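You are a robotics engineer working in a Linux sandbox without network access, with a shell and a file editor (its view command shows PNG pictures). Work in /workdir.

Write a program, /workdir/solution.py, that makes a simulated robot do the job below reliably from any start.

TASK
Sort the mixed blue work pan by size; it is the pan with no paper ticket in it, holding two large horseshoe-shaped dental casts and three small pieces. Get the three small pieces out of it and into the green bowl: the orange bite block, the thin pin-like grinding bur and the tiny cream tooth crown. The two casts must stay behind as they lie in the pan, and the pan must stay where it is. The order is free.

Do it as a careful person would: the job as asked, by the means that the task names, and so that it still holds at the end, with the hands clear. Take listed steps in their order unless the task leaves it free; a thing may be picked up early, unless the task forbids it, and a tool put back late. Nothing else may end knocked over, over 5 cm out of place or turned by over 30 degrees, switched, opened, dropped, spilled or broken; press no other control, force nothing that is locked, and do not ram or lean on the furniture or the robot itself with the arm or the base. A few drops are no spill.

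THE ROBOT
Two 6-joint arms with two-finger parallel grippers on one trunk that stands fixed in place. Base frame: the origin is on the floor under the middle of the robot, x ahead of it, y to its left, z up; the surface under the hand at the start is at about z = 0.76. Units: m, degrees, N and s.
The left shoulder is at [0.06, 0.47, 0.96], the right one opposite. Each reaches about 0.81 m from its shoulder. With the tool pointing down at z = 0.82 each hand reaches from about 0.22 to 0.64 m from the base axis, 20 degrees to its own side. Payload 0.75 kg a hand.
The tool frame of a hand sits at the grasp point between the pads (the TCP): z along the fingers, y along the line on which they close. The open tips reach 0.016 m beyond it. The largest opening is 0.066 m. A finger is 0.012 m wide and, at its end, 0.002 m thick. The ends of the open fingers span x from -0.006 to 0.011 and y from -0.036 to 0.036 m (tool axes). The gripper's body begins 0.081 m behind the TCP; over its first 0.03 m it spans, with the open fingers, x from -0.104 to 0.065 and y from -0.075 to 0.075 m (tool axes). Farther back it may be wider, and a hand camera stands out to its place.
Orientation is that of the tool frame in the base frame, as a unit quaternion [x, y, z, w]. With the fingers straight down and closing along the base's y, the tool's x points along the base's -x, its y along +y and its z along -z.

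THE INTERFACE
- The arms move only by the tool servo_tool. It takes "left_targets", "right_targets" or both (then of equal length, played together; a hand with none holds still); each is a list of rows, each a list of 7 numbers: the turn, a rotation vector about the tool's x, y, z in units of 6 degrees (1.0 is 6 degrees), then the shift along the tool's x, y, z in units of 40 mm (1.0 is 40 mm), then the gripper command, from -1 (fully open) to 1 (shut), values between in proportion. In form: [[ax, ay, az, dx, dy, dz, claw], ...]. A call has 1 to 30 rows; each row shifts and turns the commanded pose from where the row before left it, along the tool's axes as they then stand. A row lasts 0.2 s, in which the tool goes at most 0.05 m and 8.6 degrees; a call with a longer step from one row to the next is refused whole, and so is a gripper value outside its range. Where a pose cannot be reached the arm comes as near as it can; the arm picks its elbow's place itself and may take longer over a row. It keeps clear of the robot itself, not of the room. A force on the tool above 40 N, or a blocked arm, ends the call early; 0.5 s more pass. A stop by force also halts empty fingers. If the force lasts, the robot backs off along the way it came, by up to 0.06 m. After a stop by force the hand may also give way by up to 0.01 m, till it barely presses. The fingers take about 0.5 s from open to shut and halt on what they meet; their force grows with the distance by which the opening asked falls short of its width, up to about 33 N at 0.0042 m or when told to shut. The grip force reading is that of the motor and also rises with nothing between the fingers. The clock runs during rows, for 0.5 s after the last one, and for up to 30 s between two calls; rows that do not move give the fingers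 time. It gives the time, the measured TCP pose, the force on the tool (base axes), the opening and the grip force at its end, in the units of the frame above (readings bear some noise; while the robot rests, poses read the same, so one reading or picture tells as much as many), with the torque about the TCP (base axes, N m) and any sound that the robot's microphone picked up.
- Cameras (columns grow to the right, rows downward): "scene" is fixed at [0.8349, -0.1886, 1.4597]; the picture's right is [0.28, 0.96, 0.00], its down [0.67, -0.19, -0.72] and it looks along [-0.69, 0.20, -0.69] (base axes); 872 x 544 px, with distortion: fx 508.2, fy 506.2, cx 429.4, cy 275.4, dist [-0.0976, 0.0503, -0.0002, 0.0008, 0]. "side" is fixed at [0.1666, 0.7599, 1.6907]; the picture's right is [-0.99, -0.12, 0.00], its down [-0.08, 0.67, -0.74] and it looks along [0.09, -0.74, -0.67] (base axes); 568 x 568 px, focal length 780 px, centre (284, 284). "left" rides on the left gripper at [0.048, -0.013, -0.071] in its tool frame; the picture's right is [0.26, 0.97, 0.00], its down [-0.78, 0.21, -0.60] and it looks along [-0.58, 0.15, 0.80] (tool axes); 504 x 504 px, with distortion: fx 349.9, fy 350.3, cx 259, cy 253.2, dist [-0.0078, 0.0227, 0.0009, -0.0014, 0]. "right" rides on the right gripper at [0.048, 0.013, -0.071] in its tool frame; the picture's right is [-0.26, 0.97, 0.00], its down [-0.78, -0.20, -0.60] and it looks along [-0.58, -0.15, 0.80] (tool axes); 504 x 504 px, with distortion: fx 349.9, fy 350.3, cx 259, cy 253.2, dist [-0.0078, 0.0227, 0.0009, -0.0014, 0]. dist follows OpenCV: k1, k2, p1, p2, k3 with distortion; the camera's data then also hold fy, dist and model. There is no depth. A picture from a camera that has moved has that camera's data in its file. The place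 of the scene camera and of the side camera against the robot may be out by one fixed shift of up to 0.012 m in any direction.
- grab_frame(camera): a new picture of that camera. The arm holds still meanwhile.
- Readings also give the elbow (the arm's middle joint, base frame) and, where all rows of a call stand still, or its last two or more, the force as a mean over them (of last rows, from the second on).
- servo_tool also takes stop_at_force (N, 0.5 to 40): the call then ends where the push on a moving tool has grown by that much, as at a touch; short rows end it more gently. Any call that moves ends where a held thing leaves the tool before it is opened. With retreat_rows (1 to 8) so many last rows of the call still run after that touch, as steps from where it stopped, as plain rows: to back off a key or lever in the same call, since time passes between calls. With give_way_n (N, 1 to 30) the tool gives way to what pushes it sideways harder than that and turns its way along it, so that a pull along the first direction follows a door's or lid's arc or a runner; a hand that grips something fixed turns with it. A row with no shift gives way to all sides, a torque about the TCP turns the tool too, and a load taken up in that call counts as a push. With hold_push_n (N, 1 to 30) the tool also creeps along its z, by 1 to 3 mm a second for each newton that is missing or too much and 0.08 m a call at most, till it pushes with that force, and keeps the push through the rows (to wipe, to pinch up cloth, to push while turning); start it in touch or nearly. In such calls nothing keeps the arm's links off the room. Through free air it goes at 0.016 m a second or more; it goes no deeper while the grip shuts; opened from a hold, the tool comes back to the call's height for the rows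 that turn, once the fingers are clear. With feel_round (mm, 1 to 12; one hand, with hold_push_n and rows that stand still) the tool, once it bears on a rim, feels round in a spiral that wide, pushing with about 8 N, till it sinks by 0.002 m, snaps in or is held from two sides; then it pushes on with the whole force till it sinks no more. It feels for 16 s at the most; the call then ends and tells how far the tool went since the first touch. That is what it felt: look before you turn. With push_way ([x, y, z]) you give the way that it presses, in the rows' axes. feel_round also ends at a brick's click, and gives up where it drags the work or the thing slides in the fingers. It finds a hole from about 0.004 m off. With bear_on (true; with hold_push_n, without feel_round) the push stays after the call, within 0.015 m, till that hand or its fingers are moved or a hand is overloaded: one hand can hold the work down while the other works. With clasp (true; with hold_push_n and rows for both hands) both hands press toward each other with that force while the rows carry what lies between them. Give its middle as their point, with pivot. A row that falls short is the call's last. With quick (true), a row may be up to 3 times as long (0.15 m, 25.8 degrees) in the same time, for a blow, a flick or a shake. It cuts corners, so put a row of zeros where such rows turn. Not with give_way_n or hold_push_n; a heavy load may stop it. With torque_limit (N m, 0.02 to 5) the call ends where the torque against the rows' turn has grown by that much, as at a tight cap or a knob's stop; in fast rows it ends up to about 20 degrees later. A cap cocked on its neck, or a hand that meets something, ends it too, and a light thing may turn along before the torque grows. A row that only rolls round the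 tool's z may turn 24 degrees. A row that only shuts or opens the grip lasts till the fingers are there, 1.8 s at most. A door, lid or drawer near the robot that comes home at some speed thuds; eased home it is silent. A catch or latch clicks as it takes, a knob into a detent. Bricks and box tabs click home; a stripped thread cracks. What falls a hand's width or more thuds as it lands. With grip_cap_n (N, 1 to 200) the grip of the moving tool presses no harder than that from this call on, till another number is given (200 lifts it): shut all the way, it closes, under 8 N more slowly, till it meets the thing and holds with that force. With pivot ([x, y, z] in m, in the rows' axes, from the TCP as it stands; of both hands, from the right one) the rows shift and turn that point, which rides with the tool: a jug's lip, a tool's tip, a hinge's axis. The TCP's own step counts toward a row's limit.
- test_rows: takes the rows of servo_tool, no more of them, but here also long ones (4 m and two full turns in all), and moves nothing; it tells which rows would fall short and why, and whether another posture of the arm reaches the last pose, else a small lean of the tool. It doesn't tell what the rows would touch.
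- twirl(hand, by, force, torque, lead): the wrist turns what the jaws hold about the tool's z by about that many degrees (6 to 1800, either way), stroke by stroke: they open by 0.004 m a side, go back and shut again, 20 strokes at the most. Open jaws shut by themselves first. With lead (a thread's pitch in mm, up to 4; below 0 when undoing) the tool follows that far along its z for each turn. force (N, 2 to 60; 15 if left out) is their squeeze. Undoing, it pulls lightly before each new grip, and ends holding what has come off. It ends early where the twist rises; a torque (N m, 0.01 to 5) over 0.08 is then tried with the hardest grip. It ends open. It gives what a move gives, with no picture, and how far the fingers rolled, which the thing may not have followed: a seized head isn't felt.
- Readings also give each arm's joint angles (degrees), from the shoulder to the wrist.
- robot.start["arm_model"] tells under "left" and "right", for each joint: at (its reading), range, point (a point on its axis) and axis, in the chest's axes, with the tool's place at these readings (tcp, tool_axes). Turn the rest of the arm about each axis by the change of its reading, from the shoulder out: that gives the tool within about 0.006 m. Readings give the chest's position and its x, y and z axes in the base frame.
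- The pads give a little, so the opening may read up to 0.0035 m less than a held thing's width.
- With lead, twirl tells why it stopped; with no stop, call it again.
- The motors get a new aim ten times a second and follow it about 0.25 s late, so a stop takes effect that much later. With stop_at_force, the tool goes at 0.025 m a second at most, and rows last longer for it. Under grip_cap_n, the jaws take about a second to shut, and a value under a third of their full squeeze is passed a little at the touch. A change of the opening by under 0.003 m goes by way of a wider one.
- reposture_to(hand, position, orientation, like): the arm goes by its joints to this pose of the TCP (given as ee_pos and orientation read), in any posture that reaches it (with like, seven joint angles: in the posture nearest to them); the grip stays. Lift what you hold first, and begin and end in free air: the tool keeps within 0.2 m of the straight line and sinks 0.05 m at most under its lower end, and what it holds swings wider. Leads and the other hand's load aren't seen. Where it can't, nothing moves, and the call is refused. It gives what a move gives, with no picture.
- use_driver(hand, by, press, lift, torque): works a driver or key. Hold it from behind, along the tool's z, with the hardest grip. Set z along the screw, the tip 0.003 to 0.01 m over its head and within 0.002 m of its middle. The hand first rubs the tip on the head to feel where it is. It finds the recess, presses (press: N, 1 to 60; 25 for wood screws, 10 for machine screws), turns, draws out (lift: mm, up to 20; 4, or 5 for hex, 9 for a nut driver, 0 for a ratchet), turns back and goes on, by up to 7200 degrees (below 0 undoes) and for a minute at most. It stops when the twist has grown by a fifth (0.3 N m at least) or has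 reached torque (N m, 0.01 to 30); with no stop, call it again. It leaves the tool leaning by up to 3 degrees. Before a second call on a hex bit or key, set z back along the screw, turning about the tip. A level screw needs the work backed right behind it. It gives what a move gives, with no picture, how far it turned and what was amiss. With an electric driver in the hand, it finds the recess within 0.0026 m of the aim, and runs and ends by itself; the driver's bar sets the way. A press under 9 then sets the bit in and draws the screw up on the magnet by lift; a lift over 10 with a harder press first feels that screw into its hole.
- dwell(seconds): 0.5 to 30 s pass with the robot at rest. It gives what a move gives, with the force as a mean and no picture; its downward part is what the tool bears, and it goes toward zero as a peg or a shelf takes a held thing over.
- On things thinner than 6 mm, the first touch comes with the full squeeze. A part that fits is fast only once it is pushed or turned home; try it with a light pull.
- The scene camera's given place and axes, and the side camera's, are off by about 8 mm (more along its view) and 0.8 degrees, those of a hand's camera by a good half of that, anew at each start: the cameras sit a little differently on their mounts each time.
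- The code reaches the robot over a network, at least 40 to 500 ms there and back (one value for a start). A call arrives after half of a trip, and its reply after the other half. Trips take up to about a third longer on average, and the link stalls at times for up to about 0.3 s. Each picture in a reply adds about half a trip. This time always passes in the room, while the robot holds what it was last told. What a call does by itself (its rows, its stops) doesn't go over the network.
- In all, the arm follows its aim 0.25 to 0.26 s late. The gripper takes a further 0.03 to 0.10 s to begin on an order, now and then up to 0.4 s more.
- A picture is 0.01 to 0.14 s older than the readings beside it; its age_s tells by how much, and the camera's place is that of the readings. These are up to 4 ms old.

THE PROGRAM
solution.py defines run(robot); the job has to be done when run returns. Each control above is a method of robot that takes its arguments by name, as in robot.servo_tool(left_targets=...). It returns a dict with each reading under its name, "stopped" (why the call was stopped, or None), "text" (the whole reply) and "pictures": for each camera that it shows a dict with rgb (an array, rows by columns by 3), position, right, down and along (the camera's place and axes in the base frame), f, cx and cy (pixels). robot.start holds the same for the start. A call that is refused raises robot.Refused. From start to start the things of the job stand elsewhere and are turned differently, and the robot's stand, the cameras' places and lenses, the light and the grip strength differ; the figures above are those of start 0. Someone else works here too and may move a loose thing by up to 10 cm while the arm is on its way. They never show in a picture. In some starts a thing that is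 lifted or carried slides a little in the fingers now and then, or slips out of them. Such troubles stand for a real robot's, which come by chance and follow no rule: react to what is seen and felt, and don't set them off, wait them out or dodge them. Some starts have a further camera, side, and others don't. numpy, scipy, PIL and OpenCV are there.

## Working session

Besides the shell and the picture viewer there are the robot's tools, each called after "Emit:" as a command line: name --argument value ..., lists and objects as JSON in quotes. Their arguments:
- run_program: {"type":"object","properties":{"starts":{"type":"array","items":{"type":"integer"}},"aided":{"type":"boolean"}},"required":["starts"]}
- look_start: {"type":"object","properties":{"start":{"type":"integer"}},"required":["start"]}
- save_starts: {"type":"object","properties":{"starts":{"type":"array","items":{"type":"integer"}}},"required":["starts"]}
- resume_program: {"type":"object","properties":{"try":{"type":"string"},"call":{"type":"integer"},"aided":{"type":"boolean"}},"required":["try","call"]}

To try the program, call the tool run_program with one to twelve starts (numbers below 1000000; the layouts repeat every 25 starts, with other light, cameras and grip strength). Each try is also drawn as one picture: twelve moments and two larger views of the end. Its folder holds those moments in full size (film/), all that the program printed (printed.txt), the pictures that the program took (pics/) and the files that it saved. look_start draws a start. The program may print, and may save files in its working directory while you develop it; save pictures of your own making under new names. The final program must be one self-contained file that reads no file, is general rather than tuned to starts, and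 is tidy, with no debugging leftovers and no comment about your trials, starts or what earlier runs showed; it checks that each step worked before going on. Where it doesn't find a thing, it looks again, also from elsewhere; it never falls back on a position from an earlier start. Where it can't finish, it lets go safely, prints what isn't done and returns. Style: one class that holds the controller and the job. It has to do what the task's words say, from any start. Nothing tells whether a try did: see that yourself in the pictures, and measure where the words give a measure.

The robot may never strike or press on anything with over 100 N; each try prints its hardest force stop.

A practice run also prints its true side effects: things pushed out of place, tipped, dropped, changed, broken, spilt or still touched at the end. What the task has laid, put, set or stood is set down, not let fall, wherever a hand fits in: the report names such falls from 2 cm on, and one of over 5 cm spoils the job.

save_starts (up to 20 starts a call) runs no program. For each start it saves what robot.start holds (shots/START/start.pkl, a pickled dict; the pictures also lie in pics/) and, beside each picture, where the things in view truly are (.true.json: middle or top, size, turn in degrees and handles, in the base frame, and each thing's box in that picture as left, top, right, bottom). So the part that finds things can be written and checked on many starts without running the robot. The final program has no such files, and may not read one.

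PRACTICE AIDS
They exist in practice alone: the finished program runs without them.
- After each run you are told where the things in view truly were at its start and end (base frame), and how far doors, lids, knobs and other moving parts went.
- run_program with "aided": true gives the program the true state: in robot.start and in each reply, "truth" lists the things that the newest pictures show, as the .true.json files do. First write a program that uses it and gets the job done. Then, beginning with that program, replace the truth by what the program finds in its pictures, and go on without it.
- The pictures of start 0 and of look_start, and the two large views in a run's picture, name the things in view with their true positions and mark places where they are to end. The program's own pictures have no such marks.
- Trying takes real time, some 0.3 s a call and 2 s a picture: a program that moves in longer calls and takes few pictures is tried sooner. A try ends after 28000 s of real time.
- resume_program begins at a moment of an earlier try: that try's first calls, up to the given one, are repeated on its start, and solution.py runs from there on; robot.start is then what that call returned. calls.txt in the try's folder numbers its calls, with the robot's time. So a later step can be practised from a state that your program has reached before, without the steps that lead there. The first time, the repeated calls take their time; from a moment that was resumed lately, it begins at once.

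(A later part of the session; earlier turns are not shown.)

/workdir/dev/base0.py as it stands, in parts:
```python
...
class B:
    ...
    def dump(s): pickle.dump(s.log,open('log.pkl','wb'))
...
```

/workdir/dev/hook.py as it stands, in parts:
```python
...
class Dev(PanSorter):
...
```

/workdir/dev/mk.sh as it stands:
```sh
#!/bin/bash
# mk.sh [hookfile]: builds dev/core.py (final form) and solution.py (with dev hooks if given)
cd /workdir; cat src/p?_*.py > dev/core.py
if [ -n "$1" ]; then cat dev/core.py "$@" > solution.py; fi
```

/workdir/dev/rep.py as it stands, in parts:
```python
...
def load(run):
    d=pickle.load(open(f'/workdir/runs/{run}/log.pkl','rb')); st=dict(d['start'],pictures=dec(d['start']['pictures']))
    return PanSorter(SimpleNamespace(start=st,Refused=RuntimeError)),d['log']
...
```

View /workdir/runs/023_start203/film.png

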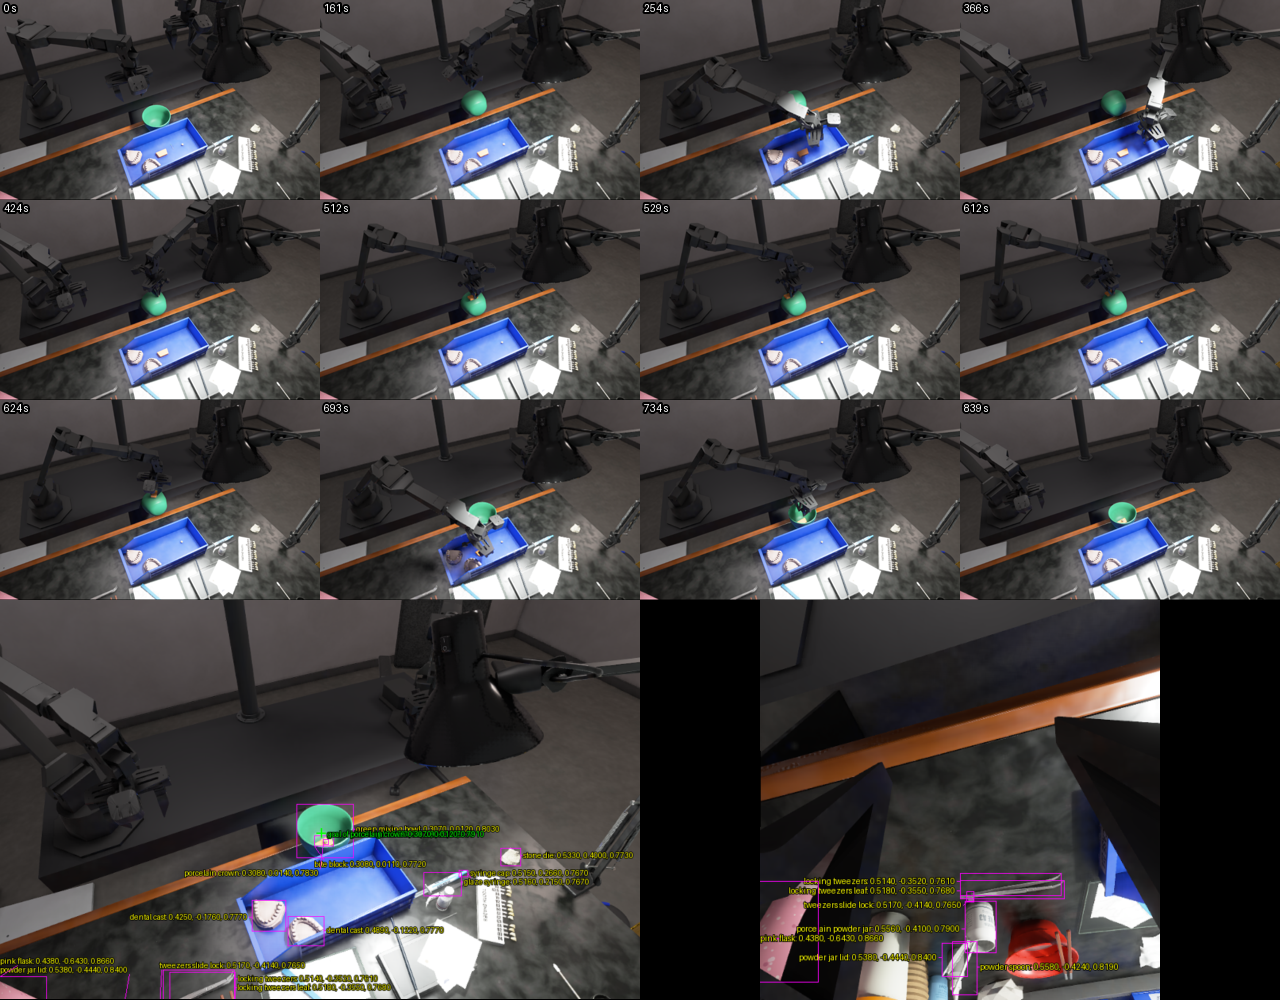

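```bash
cd /workdir; grep -v -E "servo_tool$|grab_frame$" runs/023_start203/calls.txt | cut -c1-200 | head; ls runs/023_start203/pics | grep png | tr '\n' ' '; cat dev/rep.py; cat dev/c6.py
```

```text
000_left.png 000_right.png 000_scene.png 000_side.png 006_scene.png 007_side.png 011_right.png 012_scene.png 013_side.png 015_right.png 018_right.png 023_right.png 032_right.png 046_right.png 062_right.png 063_scene.png 064_side.png 068_right.png 076_left.png 089_scene.png 090_side.png 099_left.png 100_scene.png 101_side.png 107_left.png 119_right.png 120_scene.png 121_side.png 123_right.png 126_right.png 128_right.png 135_right.png 149_right.png 150_scene.png 151_side.png 152_scene.png 153_side.png 155_right.png 156_scene.png 157_side.png 158_scene.png 159_side.png 161_right.png 162_scene.png 163_side.png 164_scene.png 165_side.png 167_right.png 168_scene.png 169_side.png 170_scene.png 171_side.png 177_right.png 178_scene.png 179_side.png 180_scene.png 181_side.png 199_scene.png 200_side.png 203_right.png 209_left.png 210_scene.png 211_side.png 213_left.png 216_left.png 219_left.png 226_left.png 235_left.png 236_scene.png 237_side.png 238_scene.png 239_side.png 241_left.png 242_scene.png 243_side.png 244_scene.png 245_side.png 247_left.png 248_scene.png 249_side.png 250_scene.png 251_side.png 253_left.png 254_scene.png 255_side.png 256_scene.png 257_side.png 259_left.png 260_scene.png 261_side.png 262_scene.png 263_side.png 275_scene.png 276_side.png 279_left.png 282_left.png 284_left.png 291_left.png 302_left.png 303_scene.png 304_side.png 305_scene.png 306_side.png 308_left.png 309_scene.png 310_side.png 311_scene.png 312_side.png 314_left.png 315_scene.png 316_side.png 317_scene.png 318_side.png 320_left.png 321_scene.png 322_side.png 323_scene.png 324_side.png 326_left.png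 327_scene.png 328_side.png 329_scene.png 330_side.png 340_scene.png 341_side.png 345_left.png 351_right.png 352_scene.png 353_side.png 355_right.png 357_right.png 359_right.png 365_right.png 374_right.png 375_scene.png 376_side.png 377_scene.png 378_side.png 380_right.png 386_right.png 387_scene.png 388_side.png 389_scene.png 390_side.png 392_right.png 393_scene.png 394_side.png 395_scene.png 396_side.png 398_right.png 399_scene.png 400_side.png 401_scene.png 402_side.png 417_scene.png 418_side.png 421_right.png 423_right.png 425_right.png 431_right.png 440_right.png 441_scene.png 442_side.png 443_scene.png 444_side.png 446_right.png 447_scene.png 448_side.png 449_scene.png 450_side.png 452_right.png 453_scene.png 454_side.png 455_scene.png 456_side.png 458_right.png 459_scene.png 460_side.png 461_scene.png 462_side.png 464_right.png 465_scene.png 466_side.png 467_scene.png 468_side.png 485_scene.png 486_side.png 489_right.png 491_right.png 494_right.png 501_right.png 509_right.png 510_scene.png 511_side.png 512_scene.png 513_side.png 515_right.png 526_right.png 527_scene.png 528_side.png 531_right.png 536_left.png 538_left.png 540_left.png 542_left.png 549_left.png 558_left.png 569_left.png 572_left.png 574_left.png 577_left.png 579_left.png 581_left.png import pickle,sys,numpy as np,cv2,importlib
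sys.path.insert(0,'/workdir/dev')
import core
from core import *
def dec(P): return {c:dict(p,rgb=cv2.imdecode(p['rgb'],1)) for c,p in P.items()}
def load(run):
    d=pickle.load(open(f'/workdir/runs/{run}/log.pkl','rb')); st=dict(d['start'],pictures=dec(d['start']['pictures']))
    return PanSorter(SimpleNamespace(start=st,Refused=RuntimeError)),d['log']
def joints_log(run):
    j,log=load(run); cmd={h:j.read_pose(h) for h in HANDS}; prev={h:j.read_joints(h) for h in HANDS}; pc=dict(prev); out=[]
    for i,e in enumerate(log):
        if e['call']!='servo_tool': continue
        h='left' if 'left_targets' in e['kw'] else 'right'; j.reading=e['o']; j.state=e['state']
        for r in e['kw'][h+'_targets']: cmd[h]=cmd[h]@frame(np.radians(6*np.array(r[:3])),.04*np.array(r[3:6]))
        q0=j.read_joints(h); q=j.inverse(h,j.read_pose(h),q0); qc=j.inverse(h,cmd[h],q); J=j.forward(h,q)[1]
        tau=J.T@np.r_[e['o'][h+'_ft_force'],e['o'][h+'_wrist_torque']]
        out.append(dict(i=i+1,h=h,q=q,q0=q0,lag=qc-q,lag0=qc-q0,dq=q-prev[h],dc=qc-pc[h],tau=tau,J=J,stack=e['stack'],tips=j.tips(h),n=len(e['kw'][h+'_targets']),o=e['o'],e=e)); prev[h]=q; pc[h]=qc
    return out
NAMES = {'bite block': 'bite block', 'bur': 'grinding bur', 'crown': 'porcelain crown'}
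def views(run):
    """yields (job, index, view, truth spots, entry) for each hand-camera look"""
    j,log=load(run); T={}
    for t in j.robot.start.get('truth') or []: T[t['name']]=t
    for i,e in enumerate(log):
        for t in e['o'].get('truth') or []: T[t['name']]=t
        if 'after' in e:
            h=e['kw']['camera']; j.reading=e['reading']; j.state=e['after']; j.covariance=e['cov']; j.delivered=e['delivered']; j.arms[h].holds=e['holds'][h]
            v=j.make_view(h,dec(e['o']['pictures'])[h]); S={}
            for thing,nm in (('pan','blue work pan'),('bowl','green mixing bowl')):
                if nm not in T: continue
                P=T[nm]; Tp=frame((0,0,np.radians(P['yaw']) if thing=='pan' else 0),(*P['centre'][:2],TABLE))
                for n,m in NAMES.items():
                    if m in T:
                        p=apply(inv(Tp),T[m]['centre'])
                        if (thing=='pan' and abs(p[0])<PAN_IN and abs(p[1])<.165 and p[2]<.02) or (thing=='bowl' and norm(p[:2])<.05 and p[2]<.04):
                            S[thing,n]=SimpleNamespace(place=p[:2],z=p[2],angle=np.radians(T[m].get('yaw',0)-(P['yaw'] if thing=='pan' else 0)+(90 if n=='bur' else 0)))
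            yield j,i+1,v,S,e
def crop(plan,place,r=.03,s=2):
    im=plan.rgb[...,::-1].copy(); im[~plan.shown]=im[~plan.shown]*.4+(0,0,60); c=(place-plan.places[0,0])/CELL; n=int(2*r/CELL)
    return cv2.resize(cv2.getRectSubPix(im.astype(np.uint8),(n,n),(float(c[0]),float(c[1]))),None,fx=s,fy=s)
# c6.py run first last : hand-camera looks between these calls
import sys; sys.path.insert(0,'dev')
from rep import *
ims=[]
a=sys.argv[1:]
for run,lo,hi in zip(a[::3],a[1::3],a[2::3]):
    j,log=load(run)
    for i in range(int(lo),int(hi)+1):
        e=log[i-1]; c=e['kw'].get('camera')
        if c in HANDS:
            im=np.ascontiguousarray(dec(e['o']['pictures'])[c]['rgb'][...,::-1]); cv2.putText(im,f'{run[9:]}#{i} {c}',(2,20),0,.8,(255,255,255),2); ims.append(cv2.resize(im,(360,360),interpolation=cv2.INTER_AREA))
while len(ims)%4: ims.append(ims[0]*0)
cv2.imwrite('dev/m1.png',np.vstack([np.hstack(ims[i:i+4]) for i in range(0,len(ims),4)]))
```

```bash
cd /workdir; cat > dev/pm.py <<'E'
# pm.py run name... : montage of saved pictures
import sys,cv2,numpy as np
run=sys.argv[1]; ims=[]
for n in sys.argv[2:]:
    im=cv2.imread(f'runs/{run}/pics/{n}.png')
    if 'scene' in n: im=im[200:500,280:580]
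    if 'side' in n: im=im[100:450,0:350]
    im=cv2.resize(im,(380,380),interpolation=cv2.INTER_AREA); cv2.putText(im,n,(2,20),0,.7,(0,255,255),2); ims.append(im)
while len(ims)%4: ims.append(ims[0]*0)
cv2.imwrite('dev/m1.png',np.vstack([np.hstack(ims[i:i+4]) for i in range(0,len(ims),4)]))
E
python dev/pm.py 023_start203 012_scene 011_right 032_right 046_right 062_right 063_scene 068_right 076_left 089_scene 099_left 100_scene 107_left; sed -n 28,100p runs/023_start203/calls.txt | awk '{printf "%s:%s%s ",$1,$2,substr($4,1,1)}'
```

```text
28:54.2s 29:55.2s 30:56.2s 31:57.1s 32:58.1s 33:59.1s 34:60.1s 35:62.1s 36:63.9s 37:67.3s 38:67.4g 39:69.2s 40:71.5s 41:72.5s 42:73.4s 43:74.4s 44:75.4s 45:76.3s 46:77.3s 47:78.3s 48:80.1s 49:81.9s 50:83.5s 51:83.5g 52:84.3g 53:84.4g 54:87.1s 55:93.4s 56:93.4g 57:101.6s 58:104.6s 59:108.3s 60:109.5s 61:110.7s 62:110.7g 63:113.6s 64:114.8s 65:116.2s 66:117.4s 67:120.5s 68:121.6s 69:123.2s 70:124.6s 71:126.3s 72:127.7s 73:127.7g 74:127.9g 75:131.5s 76:132.9s 77:135.2s 78:136.4s 79:137.6s 80:138.8s 81:139.9s 82:140.0g 83:141.6g 84:141.7g 85:145.3s 86:147.5s 87:150.6s 88:152.4s 89:152.4g 90:155.0s 91:156.2s 92:157.3s 93:158.5s 94:160.5s 95:161.9s 96:164.9s 97:168.4s 98:169.5s 99:169.6g 100:170.8g 
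```

View /workdir/dev/m1.png

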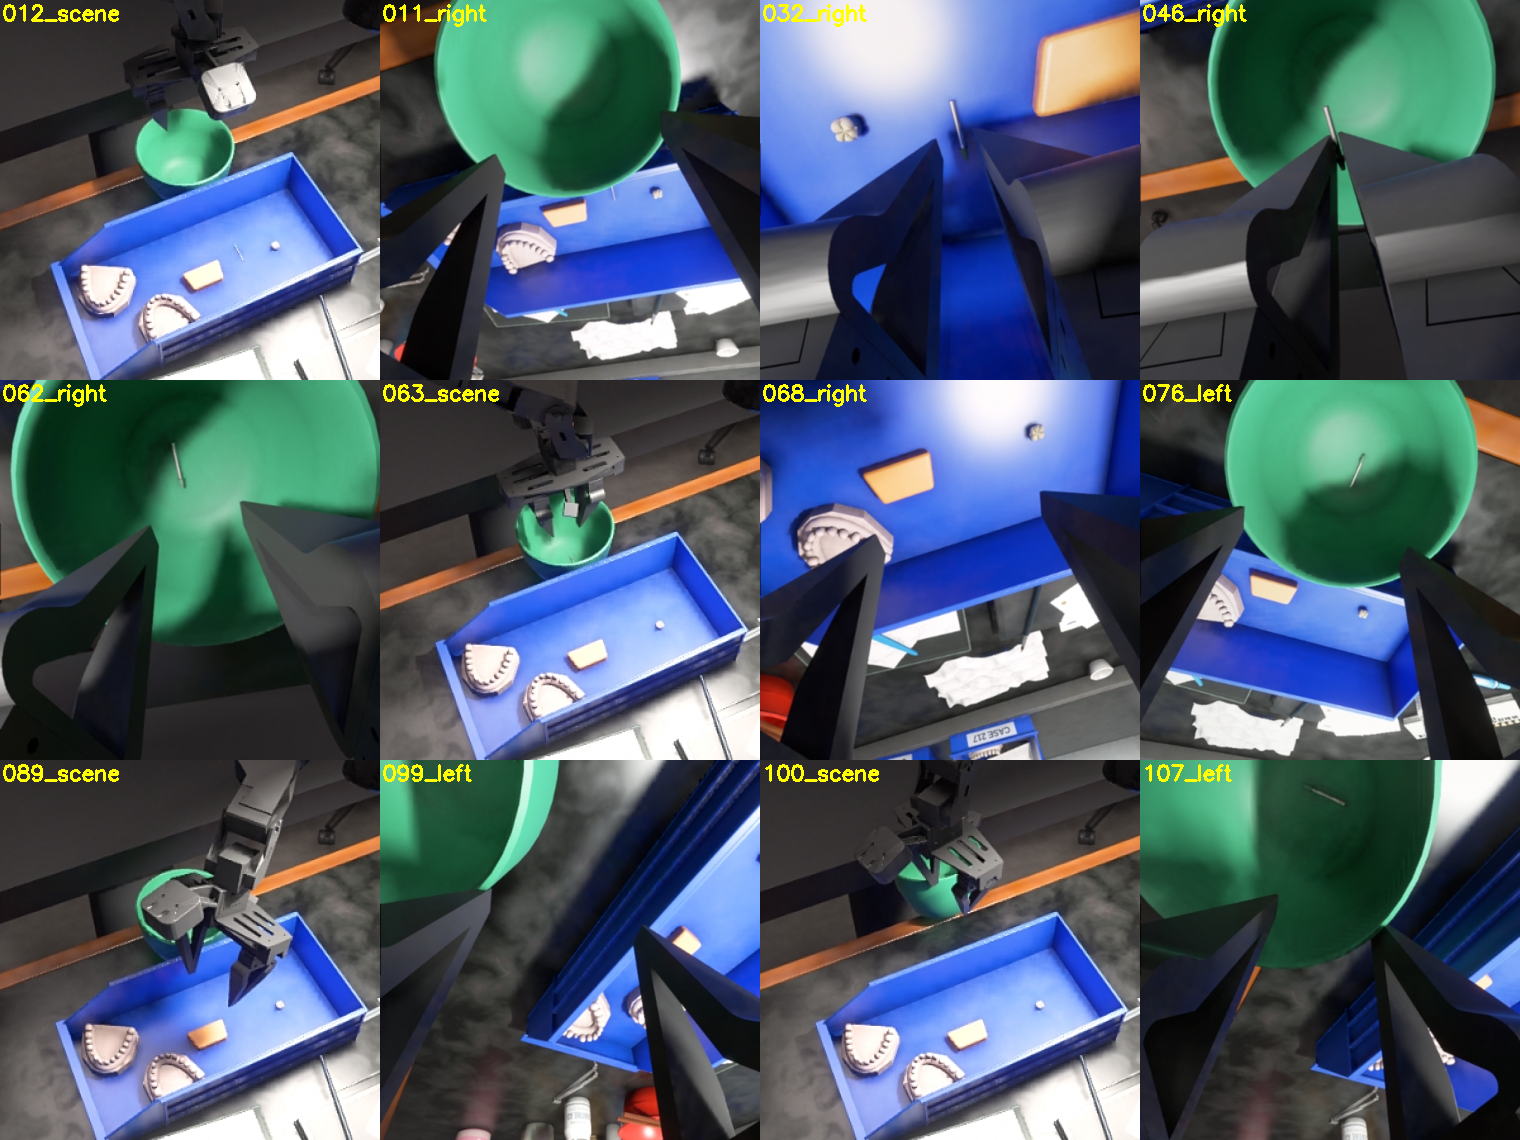

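```bash
cd /workdir; cat > dev/hook_stop.py <<'E'

# ---- practice: end early ----
_send0 = Dev.send
def _send(s, hand, rows, **kw):
    if len(s.robot.log) > 100: raise SystemError('enough')
    return _send0(s, hand, rows, **kw)
Dev.send = _send
E
cp solution.py dev/final_v8.py; dev/mk.sh dev/hook.py dev/hook_stop.py
```

```text
(no output)
```

Emit:
run_program --starts '[203]' --aided true

```text
start 203: the program ran to its end; ended at 198 s after 101 calls; force stops 0; side effects: crown is still touched; picture: runs/024_start203/film.png
truly, at the start (base frame, m): bite block middle [0.456, -0.06, 0.769], turned -90.0 degrees; green mixing bowl middle [0.312, -0.02, 0.803], turned -90.0 degrees; grinding bur middle [0.442, -0.005, 0.764], turned -90.0 degrees; porcelain crown middle [0.455, 0.04, 0.768], turned -90.0 degrees; dental cast middle [0.425, -0.179, 0.777], turned 61.0 degrees; dental cast middle [0.489, -0.125, 0.777], turned -79.0 degrees; lamp head middle [0.473, 0.14, 1.257], turned to -0.0 degrees (shut 0.0, open 35.0); lamp button middle [0.457, 0.1, 1.302], slid to -0.0 (shut 0.0, open 0.003); blue work pan middle [0.455, -0.06, 0.797], turned 0.0 degrees; paper tissue middle [0.595, -0.142, 0.768]; blue spatula middle [0.608, -0.155, 0.771], turned 26.0 degrees; paper tissue middle [0.62, -0.157, 0.769]; glass slab middle [0.622, -0.148, 0.763], turned -97.0 degrees; locking tweezers leaf middle [0.518, -0.355, 0.768], turned to 4.5 degrees (shut 0.0, open 4.0); locking tweezers middle [0.514, -0.352, 0.761], turned 89.0 degrees; stirring stick middle [0.64, -0.287, 0.82], turned -1.0 degrees
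truly, at the end (base frame, m): bite block middle [0.456, -0.056, 0.769], turned -90.0 degrees; green mixing bowl middle [0.312, -0.02, 0.803], turned -90.0 degrees; grinding bur middle [0.319, -0.026, 0.765], turned -112.0 degrees; porcelain crown middle [0.314, -0.018, 0.781], turned -117.0 degrees; dental cast middle [0.425, -0.175, 0.777], turned 61.0 degrees; dental cast middle [0.489, -0.121, 0.777], turned -79.0 degrees; blue work pan middle [0.455, -0.055, 0.797], turned 0.0 degrees; syringe plunger middle [0.518, 0.135, 0.767], slid to -0.0 (shut 0.0, open 0.045); glaze syringe middle [0.516, 0.213, 0.767], turned 92.0 degrees; thin glaze brush middle [0.585, 0.115, 0.762], turned -92.0 degrees; thinner bottle middle [0.559, 0.172, 0.792], turned -115.0 degrees; lid middle [0.559, 0.172, 0.82], turned -115.0 degrees; paper tissue middle [0.595, -0.142, 0.768]; stain brush middle [0.633, 0.028, 0.783], turned -14.0 degrees; ceramic-tipped tweezers leaf middle [0.535, 0.212, 0.767], turned to 4.5 degrees (shut 0.0, open 4.0); ceramic-tipped tweezers middle [0.539, 0.208, 0.761], turned -90.0 degrees
truly, parts that move: lamp head turns from 0 (shut) to 35 (open) degrees: -0 at the start, -0 to -0 on the way, -0 at the end; lamp button slides from 0 (shut) to 3 (open) mm: -0 at the start, -0 to -0 on the way, -0 at the end; locking tweezers leaf turns from 0 (shut) to 4 (open) degrees: 4.5 at the start, 4.5 to 4.5 on the way, 4.5 at the end; syringe plunger slides from 0 (shut) to 45 (open) mm: -0 at the start, -0 to -0 on the way, -0 at the end; ceramic-tipped tweezers leaf turns from 0 (shut) to 4 (open) degrees: 4.5 at the start, 4.5 to 4.5 on the way, 4.5 at the end; powder jar lid turns from 0 (shut) to 170 (open) degrees: 128 at the start, 128 to 128 on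 the way, 128 at the end; tweezers slide lock slides from 0 (shut) to 80 (open) mm: 0 at the start, 0 to 0 on the way, 0 at the end
r x in a if isinstance(x, (str, float)) or isinstance(x, list) and x and isinstance(x[0], str)], '->', r, '%s %s' % (s.reading[a[0] + '_grip_width'], s.reading[a[0] + '_grip_force']) if name == 'grip' else ''); return r
  File "solution.py", line 949, in lower
    if self.creep(hand, 0.7 * sideways * (held_back < 0.0015), step, slack):
       ~~~~~~~~~~^^^^^^^^^^^^^^^^^^^^^^^^^^^^^^^^^^^^^^^^^^^^^^^^^^^^^^^^^^
  File "solution.py", line 1439, in creep
    t0 = s.tips(hand); r = super().creep(hand, sideways, down, slack); t = s.tips(hand)
                           ~~~~~~~~~~~~~^^^^^^^^^^^^^^^^^^^^^^^^^^^^^
  File "solution.py", line 932, in creep
    stopped = self.send(hand, self.rows_through(hand, commands))
  File "solution.py", line 1484, in _send
    if len(s.robot.log) > 100: raise SystemError('enough')
                               ^^^^^^^^^^^^^^^^^^^^^^^^^^^
SystemError: enough

t 198.0 calls 101 ['LINE_UP crown left -> False ']
```

```bash
cd /workdir; awk '$1>=50' runs/024_start203/trace.txt | cut -c1-150 | head -60; diff <(head -60 runs/023_start203/calls.txt) <(head -60 runs/024_start203/calls.txt) | head -8; cat runs/023_start203/pics/076_left.json; cat runs/023_start203/pics/099_left.json;  cat runs/023_start203/pics/107_left.json
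```

```text
 50  86.2   mv r search_pan/fly_to/go z108.2 err [-0.8  0.0 -2.0] rot0.6 F [-18 -19  -1] w 0.0659
 51  86.2   look {'pan': (24, 25), 'bowl': (0, 0)}
 51  86.2   sight crown True [   0.7  102.7] m0.80 h10 err [ 0.7  2.7]
 51  86.2   sight bite block True [ 0.7  0.2] m0.93 h12 err [-0.3  1.2]
 51  86.2 SEARCH_PAN right crown -> True 
 51  86.2   plan crown right 0.025 0.0 [ 60.0 -25.0   9.0] cost 7.9 room 10 st 0.946
 51  86.2   plan crown left 0.025 0.0 [90.0 10.0 -3.0] cost 2.5 room 15 st 0.907
 52  93.0   mv r bring/park/go z159.5 err [-0.4 -0.2 -0.5] rot0.3 F [-2 -3 -9] w 0.0659
 53  96.0   mv r bring/park/go z163.8 err [ 0.0 -1.5  3.8] rot1.5 F [  8  10   0] w 0.0659
 54  99.7   mv l bring/go z131.6 err [  0.0  -1.7 -10.8] rot1.6 F [-12  23  -3] w 0.0661
 55 100.9   mv l bring/go z134.4 err [-1.2 -1.0 -7.9] rot0.9 F [ 14 -24   1] w 0.0661
 56 102.1   mv l bring/go z140.2 err [-1.7 -2.0 -2.1] rot0.4 F [ 13 -26   1] w 0.0661
 57 102.1   look {'pan': (44, 50), 'bowl': (43, 43)}
 57 102.1 BRING left -> True 
 58 105.7   mv l search_pan/fly_to/go z119.6 err [ 2.2  0.2  2.8] rot0.7 F [-7  6  3] w 0.0661
 59 105.7   look {'pan': (47, 50), 'bowl': (0, 0)}
 59 105.7   sight crown True [ -1.2 103.5] m0.81 h10 err [-1.2  3.5]
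 59 105.7   sight bite block True [-1.0  0.8] m0.93 h12 err [-2.0  1.8]
 59 105.7 SEARCH_PAN left crown -> True 
 59 105.7   plan crown left 0.025 0.0 [89.0 10.0 -3.0] cost 2.4 room 14 st 0.909
 60 114.0   mv l pick/line_up/fly_to/go z108.6 err [ 1.5 -1.6 -2.0] rot0.3 F [ 5 -6  4] w 0.0245
 61 114.0   look {'pan': (24, 25), 'bowl': (0, 0)}
 61 114.0   sight crown True [ -3.6 101.2] m0.81 h10 err [-3.6  1.2]
 62 118.5   mv l pick/line_up/go z45.1 err [ 1.0 -1.4  0.3] rot0.2 F [-6  4  3] w 0.0245
 63 118.5   look {'pan': (6, 7), 'bowl': (0, 0)}
 63 118.5   sight crown False False False err False
 63 118.5 LINE_UP crown left -> False 
 63 118.5 PICK crown left -> False 
 63 118.5 PUT_BACK left -> None 
 65 118.5   locate pan True [ 0.0  0.0  0.0] cpu 1.6
 65 118.5 SURVEY_BENCH ['pan'] -> True 
 66 125.2   mv l search_pan/rise/go z110.0 err [-2.7 -0.8 -0.5] rot0.2 F [-9 14  1] w 0.0245
 67 128.8   mv l search_pan/fly_to/go z111.0 err [-0.3  1.1 -5.5] rot0.6 F [ 13 -15  -5] w 0.0661
 68 128.8   look {'pan': (32, 34), 'bowl': (0, 0)}
 68 128.8   sight crown True [-39.0  26.4] m0.81 h10 err [-1.0 -0.6]
 68 128.8   sight bite block True [-0.9 -2.0] m0.93 h12 err [-1.9 -1.0]
 68 128.8 SEARCH_PAN left crown -> True 
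 68 128.8   plan crown left 0.025 0.0 [ 178.0    0.0   15.0] cost 14.4 room 6 st 0.944
 68 128.8   plan crown right 0.025 0.0 [178.0  -5.0  -6.0] cost 4.0 room 15 st 0.935
 69 140.2   mv l bring/park/go z162.9 err [-0.0 -1.4  2.9] rot0.7 F [ 0  3 -8] w 0.0661
 70 143.4   mv l bring/park/go z164.2 err [-1.3  0.8  4.2] rot1.5 F [ 7 -9  0] w 0.0661
 71 146.9   mv r bring/go z133.5 err [ 4.3  1.0 -6.5] rot0.5 F [-12 -21  -4] w 0.0659
 72 146.9   look {'pan': (54, 55), 'bowl': (37, 37)}
 72 146.9 BRING right -> True 
 73 150.1   mv r search_pan/fly_to/go z108.1 err [-1.7  1.0 -3.3] rot0.9 F [-13 -12   1] w 0.0659
 74 150.1   look {'pan': (25, 25), 'bowl': (0, 0)}
 74 150.1   sight crown True [-39.4  25.0] m0.89 h10 err [-1.4 -2.0]
 74 150.1   sight bite block True [-0.2 -2.5] m0.93 h12 err [-1.2 -1.5]
 74 150.1 SEARCH_PAN right crown -> True 
 74 150.1   plan crown right 0.025 0.0 [179.0  -5.0  -6.0] cost 3.8 room 14 st 0.933
 75 161.5   mv r pick/line_up/fly_to/go z108.4 err [-0.5  0.0  0.2] rot0.6 F [-19 -20  -3] w 0.0258
 76 161.5   look {'pan': (14, 15), 'bowl': (18, 18)}
 76 161.5   sight crown True [-37.8  25.9] m0.88 h10 err [ 0.2 -1.1]
 77 165.4   mv r pick/line_up/go z48.7 err [ 1.4  1.9  3.6] rot0.5 F [-2 -4  5] w 0.0258
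 78 165.4   look {'pan': (7, 7), 'bowl': (17, 17)}
 78 165.4   sight crown True [-38.1  25.3] m0.89 h10 err [-0.1 -1.7]
 79 168.7   mv r pick/line_up/go z36.1 err [ 0.1  2.4 -0.4] rot0.4 F [-2 -4  4] w 0.0258
 80 169.7   cr r z31.4 ask [-0.0 -1.7 -7.0] got [ 0.5 -0.6 -4.7] F [ 1  1  5] w 0.0258
 81 170.7   cr r z24.7 ask [-0.4 -1.3 -4.2] got [-1.5 -1.5 -6.7] F [-9 -9  2] w 0.0258
 82 171.7   cr r z24.6 ask [ 0.7 -0.3 -1.5] got [ 1.1 -0.2 -0.1] F [-4 -4  4] w 0.0258
4,60c4,60
< 4 10.3 s servo_tool
< 5 10.4 s grab_frame
< 6 10.5 s grab_frame
< 7 15.3 s servo_tool
< 8 16.5 s servo_tool
< 9 16.5 s grab_frame
< 10 18.2 s grab_frame
{"position": [0.2754, -0.0323, 0.9726], "right": [-0.2535, 0.9666, -0.0382], "down": [0.769, 0.2253, 0.5981], "along": [0.5868, 0.1222, -0.8005], "f": 349.9, "cx": 259.0, "cy": 253.2, "fy": 350.3, "dist": [-0.0078, 0.0227, 0.0009, -0.0014, 0], "model": "radial", "age_s": 0.02}{"position": [0.2966, 0.0266, 0.9515], "right": [0.8894, 0.4531, 0.0604], "down": [0.3222, -0.7152, 0.6202], "along": [0.3242, -0.5322, -0.7821], "f": 349.9, "cx": 259.0, "cy": 253.2, "fy": 350.3, "dist": [-0.0078, 0.0227, 0.0009, -0.0014, 0], "model": "radial", "age_s": 0.037}{"position": [0.2517, 0.0327, 0.9382], "right": [0.8858, 0.4592, 0.067], "down": [0.3288, -0.723, 0.6076], "along": [0.3274, -0.5162, -0.7915], "f": 349.9, "cx": 259.0, "cy": 253.2, "fy": 350.3, "dist": [-0.0078, 0.0227, 0.0009, -0.0014, 0], "model": "radial", "age_s": 0.048}
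```

```bash
cd /workdir; cat > solution.py <<'E'
import pickle
def run(robot):
    r = {k: v for k, v in robot.start.items() if k != 'pictures'}
    pickle.dump(r, open('r.pkl', 'wb'))
    print(list(r)[:40] if 0 else '', r['time_s'], r.get('stopped'), [r['left_' + k] for k in ('ee_pos', 'orientation', 'joint angles', 'ft_force')], r['text'][:200] if r.get('text') else '')
E
python - <<'E'
import pickle,numpy as np
d=pickle.load(open('/workdir/runs/024_start203/log.pkl','rb'))
for i in range(53,61):
    e=d['log'][i]; o=e['o']; print(i+1,e['call'][:5],o['left_ee_pos'],o['left_orientation'],o['left_joint angles'],np.degrees(e['state'][29:35]).round(1))
print(d['start']['arm_model']['left']['range'])
E
```

```text
54 servo [0.3205, -0.0215, 0.9068] [0.004, 1.0, -0.023, 0.006] [61.9, 43.3, 0.0, 52.7, 0.6, 81.4, 61.4] [0. 0. 0. 0. 0. 0.]
55 servo [0.3191, -0.0206, 0.9097] [-0.001, 1.0, -0.026, 0.01] [62.0, 42.2, 0.0, 54.2, 0.5, 80.5, 62.0] [0. 0. 0. 0. 0. 0.]
56 servo [0.3185, -0.0215, 0.9155] [-0.001, 0.999, -0.03, 0.013] [62.1, 41.5, 0.0, 54.3, 0.4, 80.4, 62.2] [0. 0. 0. 0. 0. 0.]Traceback (most recent call last):
  File "<stdin>", line 4, in <module>
KeyError: 'left_ee_pos'
```

Emit:
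resume_program --try "023_start203" --call 63

```text
start 203: the program ran to its end; ended at 114 s after 0 calls; force stops 0; side effects: none; picture: runs/025_start203/film.png
truly, at the start (base frame, m): bite block middle [0.456, -0.06, 0.769], turned -90.0 degrees; green mixing bowl middle [0.312, -0.02, 0.803], turned -90.0 degrees; grinding bur middle [0.442, -0.005, 0.764], turned -90.0 degrees; porcelain crown middle [0.455, 0.04, 0.768], turned -90.0 degrees; dental cast middle [0.425, -0.179, 0.777], turned 61.0 degrees; dental cast middle [0.489, -0.125, 0.777], turned -79.0 degrees; lamp head middle [0.473, 0.14, 1.257], turned to -0.0 degrees (shut 0.0, open 35.0); lamp button middle [0.457, 0.1, 1.302], slid to -0.0 (shut 0.0, open 0.003); blue work pan middle [0.455, -0.06, 0.797], turned 0.0 degrees; paper tissue middle [0.595, -0.142, 0.768]; blue spatula middle [0.608, -0.155, 0.771], turned 26.0 degrees; paper tissue middle [0.62, -0.157, 0.769]; glass slab middle [0.622, -0.148, 0.763], turned -97.0 degrees; locking tweezers leaf middle [0.518, -0.355, 0.768], turned to 4.5 degrees (shut 0.0, open 4.0); locking tweezers middle [0.514, -0.352, 0.761], turned 89.0 degrees; stirring stick middle [0.64, -0.287, 0.82], turned -1.0 degrees
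truly, at the end (base frame, m): bite block middle [0.456, -0.057, 0.769], turned -90.0 degrees; green mixing bowl middle [0.312, -0.02, 0.803], turned -90.0 degrees; grinding bur middle [0.318, -0.018, 0.765], turned -89.0 degrees; porcelain crown middle [0.455, 0.044, 0.768], turned -90.0 degrees; dental cast middle [0.425, -0.175, 0.777], turned 61.0 degrees; dental cast middle [0.489, -0.122, 0.777], turned -79.0 degrees; blue work pan middle [0.455, -0.056, 0.797], turned 0.0 degrees; syringe plunger middle [0.518, 0.135, 0.767], slid to -0.0 (shut 0.0, open 0.045); stain brush middle [0.633, 0.028, 0.783], turned -14.0 degrees; paper tissue middle [0.595, -0.142, 0.768]; blue spatula middle [0.608, -0.155, 0.771], turned 26.0 degrees; thin glaze brush middle [0.585, 0.115, 0.762], turned -92.0 degrees; lid middle [0.559, 0.172, 0.82], turned -115.0 degrees; glass slab middle [0.622, -0.148, 0.763], turned -97.0 degrees; paper tissue middle [0.62, -0.157, 0.769]; palette lid middle [0.646, 0.068, 0.773], turned -93.0 degrees
truly, parts that move: lamp head turns from 0 (shut) to 35 (open) degrees: -0 at the start, -0 to -0 on the way, -0 at the end; lamp button slides from 0 (shut) to 3 (open) mm: -0 at the start, -0 to -0 on the way, -0 at the end; locking tweezers leaf turns from 0 (shut) to 4 (open) degrees: 4.5 at the start, 4.5 to 4.5 on the way, 4.5 at the end; syringe plunger slides from 0 (shut) to 45 (open) mm: -0 at the start, -0 to -0 on the way, -0 at the end; ceramic-tipped tweezers leaf turns from 0 (shut) to 4 (open) degrees: 4.5 at the start, 4.5 to 4.5 on the way, 4.5 at the end; powder jar lid turns from 0 (shut) to 170 (open) degrees: 128 at the start, 128 to 128 on the way, 128 at the end; tweezers slide lock slides from 0 (shut) to 80 (open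) mm: 0 at the start, 0 to 0 on the way, 0 at the end
 113.6 None [[0.4436, -0.0298, 0.8775], [0.02, 0.984, -0.129, 0.121], [53.0, 48.7, 0.0, 50.5, -2.0, 60.5, 51.4], [-2.8, 2.5, 3.4]] time_s: 113.6
left_ee_pos: [0.4436, -0.0298, 0.8775]
left_orientation: [0.02, 0.984, -0.129, 0.121]
left_ft_force: [-2.8, 2.5, 3.4]
left_wrist_torque: [0.39, 0.32, 0.04]
left_grip_width: 0.0661
left_g
```

Emit:
resume_program --try "023_start203" --call 66

```text
start 203: the program ran to its end; ended at 117 s after 0 calls; force stops 0; side effects: none; picture: runs/026_start203/film.png
truly, at the start (base frame, m): bite block middle [0.456, -0.06, 0.769], turned -90.0 degrees; green mixing bowl middle [0.312, -0.02, 0.803], turned -90.0 degrees; grinding bur middle [0.442, -0.005, 0.764], turned -90.0 degrees; porcelain crown middle [0.455, 0.04, 0.768], turned -90.0 degrees; dental cast middle [0.425, -0.179, 0.777], turned 61.0 degrees; dental cast middle [0.489, -0.125, 0.777], turned -79.0 degrees; lamp head middle [0.473, 0.14, 1.257], turned to -0.0 degrees (shut 0.0, open 35.0); lamp button middle [0.457, 0.1, 1.302], slid to -0.0 (shut 0.0, open 0.003); blue work pan middle [0.455, -0.06, 0.797], turned 0.0 degrees; paper tissue middle [0.595, -0.142, 0.768]; blue spatula middle [0.608, -0.155, 0.771], turned 26.0 degrees; paper tissue middle [0.62, -0.157, 0.769]; glass slab middle [0.622, -0.148, 0.763], turned -97.0 degrees; locking tweezers leaf middle [0.518, -0.355, 0.768], turned to 4.5 degrees (shut 0.0, open 4.0); locking tweezers middle [0.514, -0.352, 0.761], turned 89.0 degrees; stirring stick middle [0.64, -0.287, 0.82], turned -1.0 degrees
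truly, at the end (base frame, m): bite block middle [0.456, -0.057, 0.769], turned -90.0 degrees; green mixing bowl middle [0.312, -0.02, 0.803], turned -90.0 degrees; grinding bur middle [0.318, -0.018, 0.765], turned -89.0 degrees; porcelain crown middle [0.455, 0.044, 0.768], turned -90.0 degrees; dental cast middle [0.425, -0.175, 0.777], turned 61.0 degrees; dental cast middle [0.489, -0.122, 0.777], turned -79.0 degrees; blue work pan middle [0.455, -0.056, 0.797], turned 0.0 degrees; syringe plunger middle [0.518, 0.135, 0.767], slid to -0.0 (shut 0.0, open 0.045); paper tissue middle [0.595, -0.142, 0.768]; blue spatula middle [0.608, -0.155, 0.771], turned 26.0 degrees; stain brush middle [0.633, 0.028, 0.783], turned -14.0 degrees; glass slab middle [0.622, -0.148, 0.763], turned -97.0 degrees; paper tissue middle [0.62, -0.157, 0.769]; thin glaze brush middle [0.585, 0.115, 0.762], turned -92.0 degrees; lid middle [0.559, 0.172, 0.82], turned -115.0 degrees; thinner bottle middle [0.559, 0.172, 0.792], turned -115.0 degrees
truly, parts that move: lamp head turns from 0 (shut) to 35 (open) degrees: -0 at the start, -0 to -0 on the way, -0 at the end; lamp button slides from 0 (shut) to 3 (open) mm: -0 at the start, -0 to -0 on the way, -0 at the end; locking tweezers leaf turns from 0 (shut) to 4 (open) degrees: 4.5 at the start, 4.5 to 4.5 on the way, 4.5 at the end; syringe plunger slides from 0 (shut) to 45 (open) mm: -0 at the start, -0 to -0 on the way, -0 at the end
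 117.4 None [[0.4093, -0.046, 0.8685], [0.02, 0.987, -0.123, 0.103], [56.4, 48.9, 0.0, 51.4, -1.8, 61.3, 54.7], [17.9, -25.9, -1.4]] time_s: 117.4
left_ee_pos: [0.4093, -0.046, 0.8685]
left_orientation: [0.02, 0.987, -0.123, 0.103]
left_ft_force: [17.9, -25.9, -1.4]
left_wrist_torque: [0.39, 0.34, 0.02]
left_grip_width: 0.0661
left
```

Emit:
resume_program --try "023_start203" --call 72

```text
start 203: the program ran to its end; ended at 128 s after 0 calls; force stops 0; side effects: none; picture: runs/027_start203/film.png
truly, at the start (base frame, m): bite block middle [0.456, -0.06, 0.769], turned -90.0 degrees; green mixing bowl middle [0.312, -0.02, 0.803], turned -90.0 degrees; grinding bur middle [0.442, -0.005, 0.764], turned -90.0 degrees; porcelain crown middle [0.455, 0.04, 0.768], turned -90.0 degrees; dental cast middle [0.425, -0.179, 0.777], turned 61.0 degrees; dental cast middle [0.489, -0.125, 0.777], turned -79.0 degrees; lamp head middle [0.473, 0.14, 1.257], turned to -0.0 degrees (shut 0.0, open 35.0); lamp button middle [0.457, 0.1, 1.302], slid to -0.0 (shut 0.0, open 0.003); blue work pan middle [0.455, -0.06, 0.797], turned 0.0 degrees; paper tissue middle [0.595, -0.142, 0.768]; blue spatula middle [0.608, -0.155, 0.771], turned 26.0 degrees; paper tissue middle [0.62, -0.157, 0.769]; glass slab middle [0.622, -0.148, 0.763], turned -97.0 degrees; locking tweezers leaf middle [0.518, -0.355, 0.768], turned to 4.5 degrees (shut 0.0, open 4.0); locking tweezers middle [0.514, -0.352, 0.761], turned 89.0 degrees; stirring stick middle [0.64, -0.287, 0.82], turned -1.0 degrees
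truly, at the end (base frame, m): bite block middle [0.456, -0.057, 0.769], turned -90.0 degrees; green mixing bowl middle [0.312, -0.02, 0.803], turned -90.0 degrees; grinding bur middle [0.318, -0.018, 0.765], turned -89.0 degrees; porcelain crown middle [0.455, 0.044, 0.768], turned -90.0 degrees; dental cast middle [0.425, -0.175, 0.777], turned 61.0 degrees; dental cast middle [0.489, -0.122, 0.777], turned -79.0 degrees; blue work pan middle [0.455, -0.056, 0.797], turned 0.0 degrees; paper tissue middle [0.595, -0.142, 0.768]; stain brush middle [0.633, 0.028, 0.783], turned -14.0 degrees; syringe plunger middle [0.518, 0.135, 0.767], slid to -0.0 (shut 0.0, open 0.045); blue spatula middle [0.608, -0.155, 0.771], turned 26.0 degrees; glass slab middle [0.622, -0.148, 0.763], turned -97.0 degrees; paper tissue middle [0.62, -0.157, 0.769]; thin glaze brush middle [0.585, 0.115, 0.762], turned -92.0 degrees; lid middle [0.559, 0.172, 0.82], turned -115.0 degrees; palette lid middle [0.646, 0.068, 0.773], turned -93.0 degrees
truly, parts that move: lamp head turns from 0 (shut) to 35 (open) degrees: -0 at the start, -0 to -0 on the way, -0 at the end; lamp button slides from 0 (shut) to 3 (open) mm: -0 at the start, -0 to -0 on the way, -0 at the end; locking tweezers leaf turns from 0 (shut) to 4 (open) degrees: 4.5 at the start, 4.5 to 4.5 on the way, 4.5 at the end; syringe plunger slides from 0 (shut) to 45 (open) mm: -0 at the start, -0 to -0 on the way, -0 at the end
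 127.6 None [[0.4397, -0.044, 0.8632], [0.61, 0.767, -0.036, 0.195], [54.1, 50.0, 0.0, 51.6, -2.4, 55.7, -22.0], [18.3, -24.8, -2.5]] time_s: 127.6
left_ee_pos: [0.4397, -0.044, 0.8632]
left_orientation: [0.61, 0.767, -0.036, 0.195]
left_ft_force: [18.3, -24.8, -2.5]
left_wrist_torque: [0.21, 0.19, -0.02]
left_grip_width: 0.0661
lef
```

```bash
cd /workdir; python - <<'E'
import pickle,numpy as np
d=pickle.load(open('/workdir/runs/024_start203/log.pkl','rb'))
for i in list(range(53,62))+[65,66]:
    e=d['log'][i]; o=e['o']
    if 'left_ee_pos' in o: print(i+1,e['call'][:5],o['left_ee_pos'],o['left_orientation'],o['left_joint angles'],np.degrees(e['state'][29:35]).round(1),np.degrees(e['slack']).round(1),len(e['kw']['left_targets']))
    else: print(i+1,list(o))
print(d['start']['arm_model']['left']['range'])
E
```

```text
54 servo [0.3205, -0.0215, 0.9068] [0.004, 1.0, -0.023, 0.006] [61.9, 43.3, 0.0, 52.7, 0.6, 81.4, 61.4] [0. 0. 0. 0. 0. 0.] [ 0.3  0.2  0.3 -0.4 -0.1  0.6] 15
55 servo [0.3191, -0.0206, 0.9097] [-0.001, 1.0, -0.026, 0.01] [62.0, 42.2, 0.0, 54.2, 0.5, 80.5, 62.0] [0. 0. 0. 0. 0. 0.] [ 0.3 -1.1  0.5 -0.5 -0.3  0.4] 3
56 servo [0.3185, -0.0215, 0.9155] [-0.001, 0.999, -0.03, 0.013] [62.1, 41.5, 0.0, 54.3, 0.4, 80.4, 62.2] [0. 0. 0. 0. 0. 0.] [ 0.2 -1.3  0.7 -0.4 -0.3  0.3] 3
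57 ['stopped', 'text', 'taken', 'truth', 'pictures']
58 servo [0.4512, -0.021, 0.8927] [0.026, 0.981, -0.145, 0.123] [51.5, 46.0, 0.0, 53.2, 0.0, 59.0, 48.3] [-0.5 -0.2  0.3  1.2 -1.4  0.4] [-0.   0.9  0.1 -0.  -0.5 -0.1] 8
59 ['stopped', 'text', 'taken', 'truth', 'pictures']
60 servo [0.4552, -0.0426, 0.8762] [-0.662, 0.711, -0.23, -0.051] [51.2, 48.2, 0.0, 53.8, 4.9, 51.1, 134.9] [-0.8 -0.3  0.2  1.5 -1.4  0.7] [ 0.2  0.7  0.6 -0.1 -0.2  0.3] 15
61 ['stopped', 'text', 'taken', 'truth', 'pictures']
62 servo [0.457, 0.0605, 0.8139] [-0.685, 0.725, -0.062, -0.034] [44.5, 48.4, 0.0, 61.6, 4.6, 63.1, 129.3] [-0.5 -0.4  0.   1.4 -1.7  0.9] [-0.3  0.8  0.7 -0.1  0.1 -0.1] 11
66 servo [0.4499, -0.036, 0.8747] [-0.665, 0.713, -0.216, -0.047] [51.3, 47.1, 0.0, 55.5, 4.5, 52.2, 135.2] [-0.5 -0.3 -0.2  1.4 -1.7  1.1] [ 0.   1.1 -0.9 -0.   0.1  0.1] 12
67 servo [0.4465, -0.0152, 0.88] [0.029, 0.985, -0.126, 0.117] [51.8, 46.3, 0.0, 54.5, -1.1, 59.4, 48.8] [-0.5 -0.3 -0.2  1.4 -1.7  1.1] [ 0.2 -1.3  0.6 -0.2 -0.1 -0.2] 15
[[-175.0, 175.0], [-104.0, 70.0], [0.0, 0.0], [2.0, 178.0], [-175.0, 175.0], [-105.0, 126.0], [-175.0, 175.0]]
```

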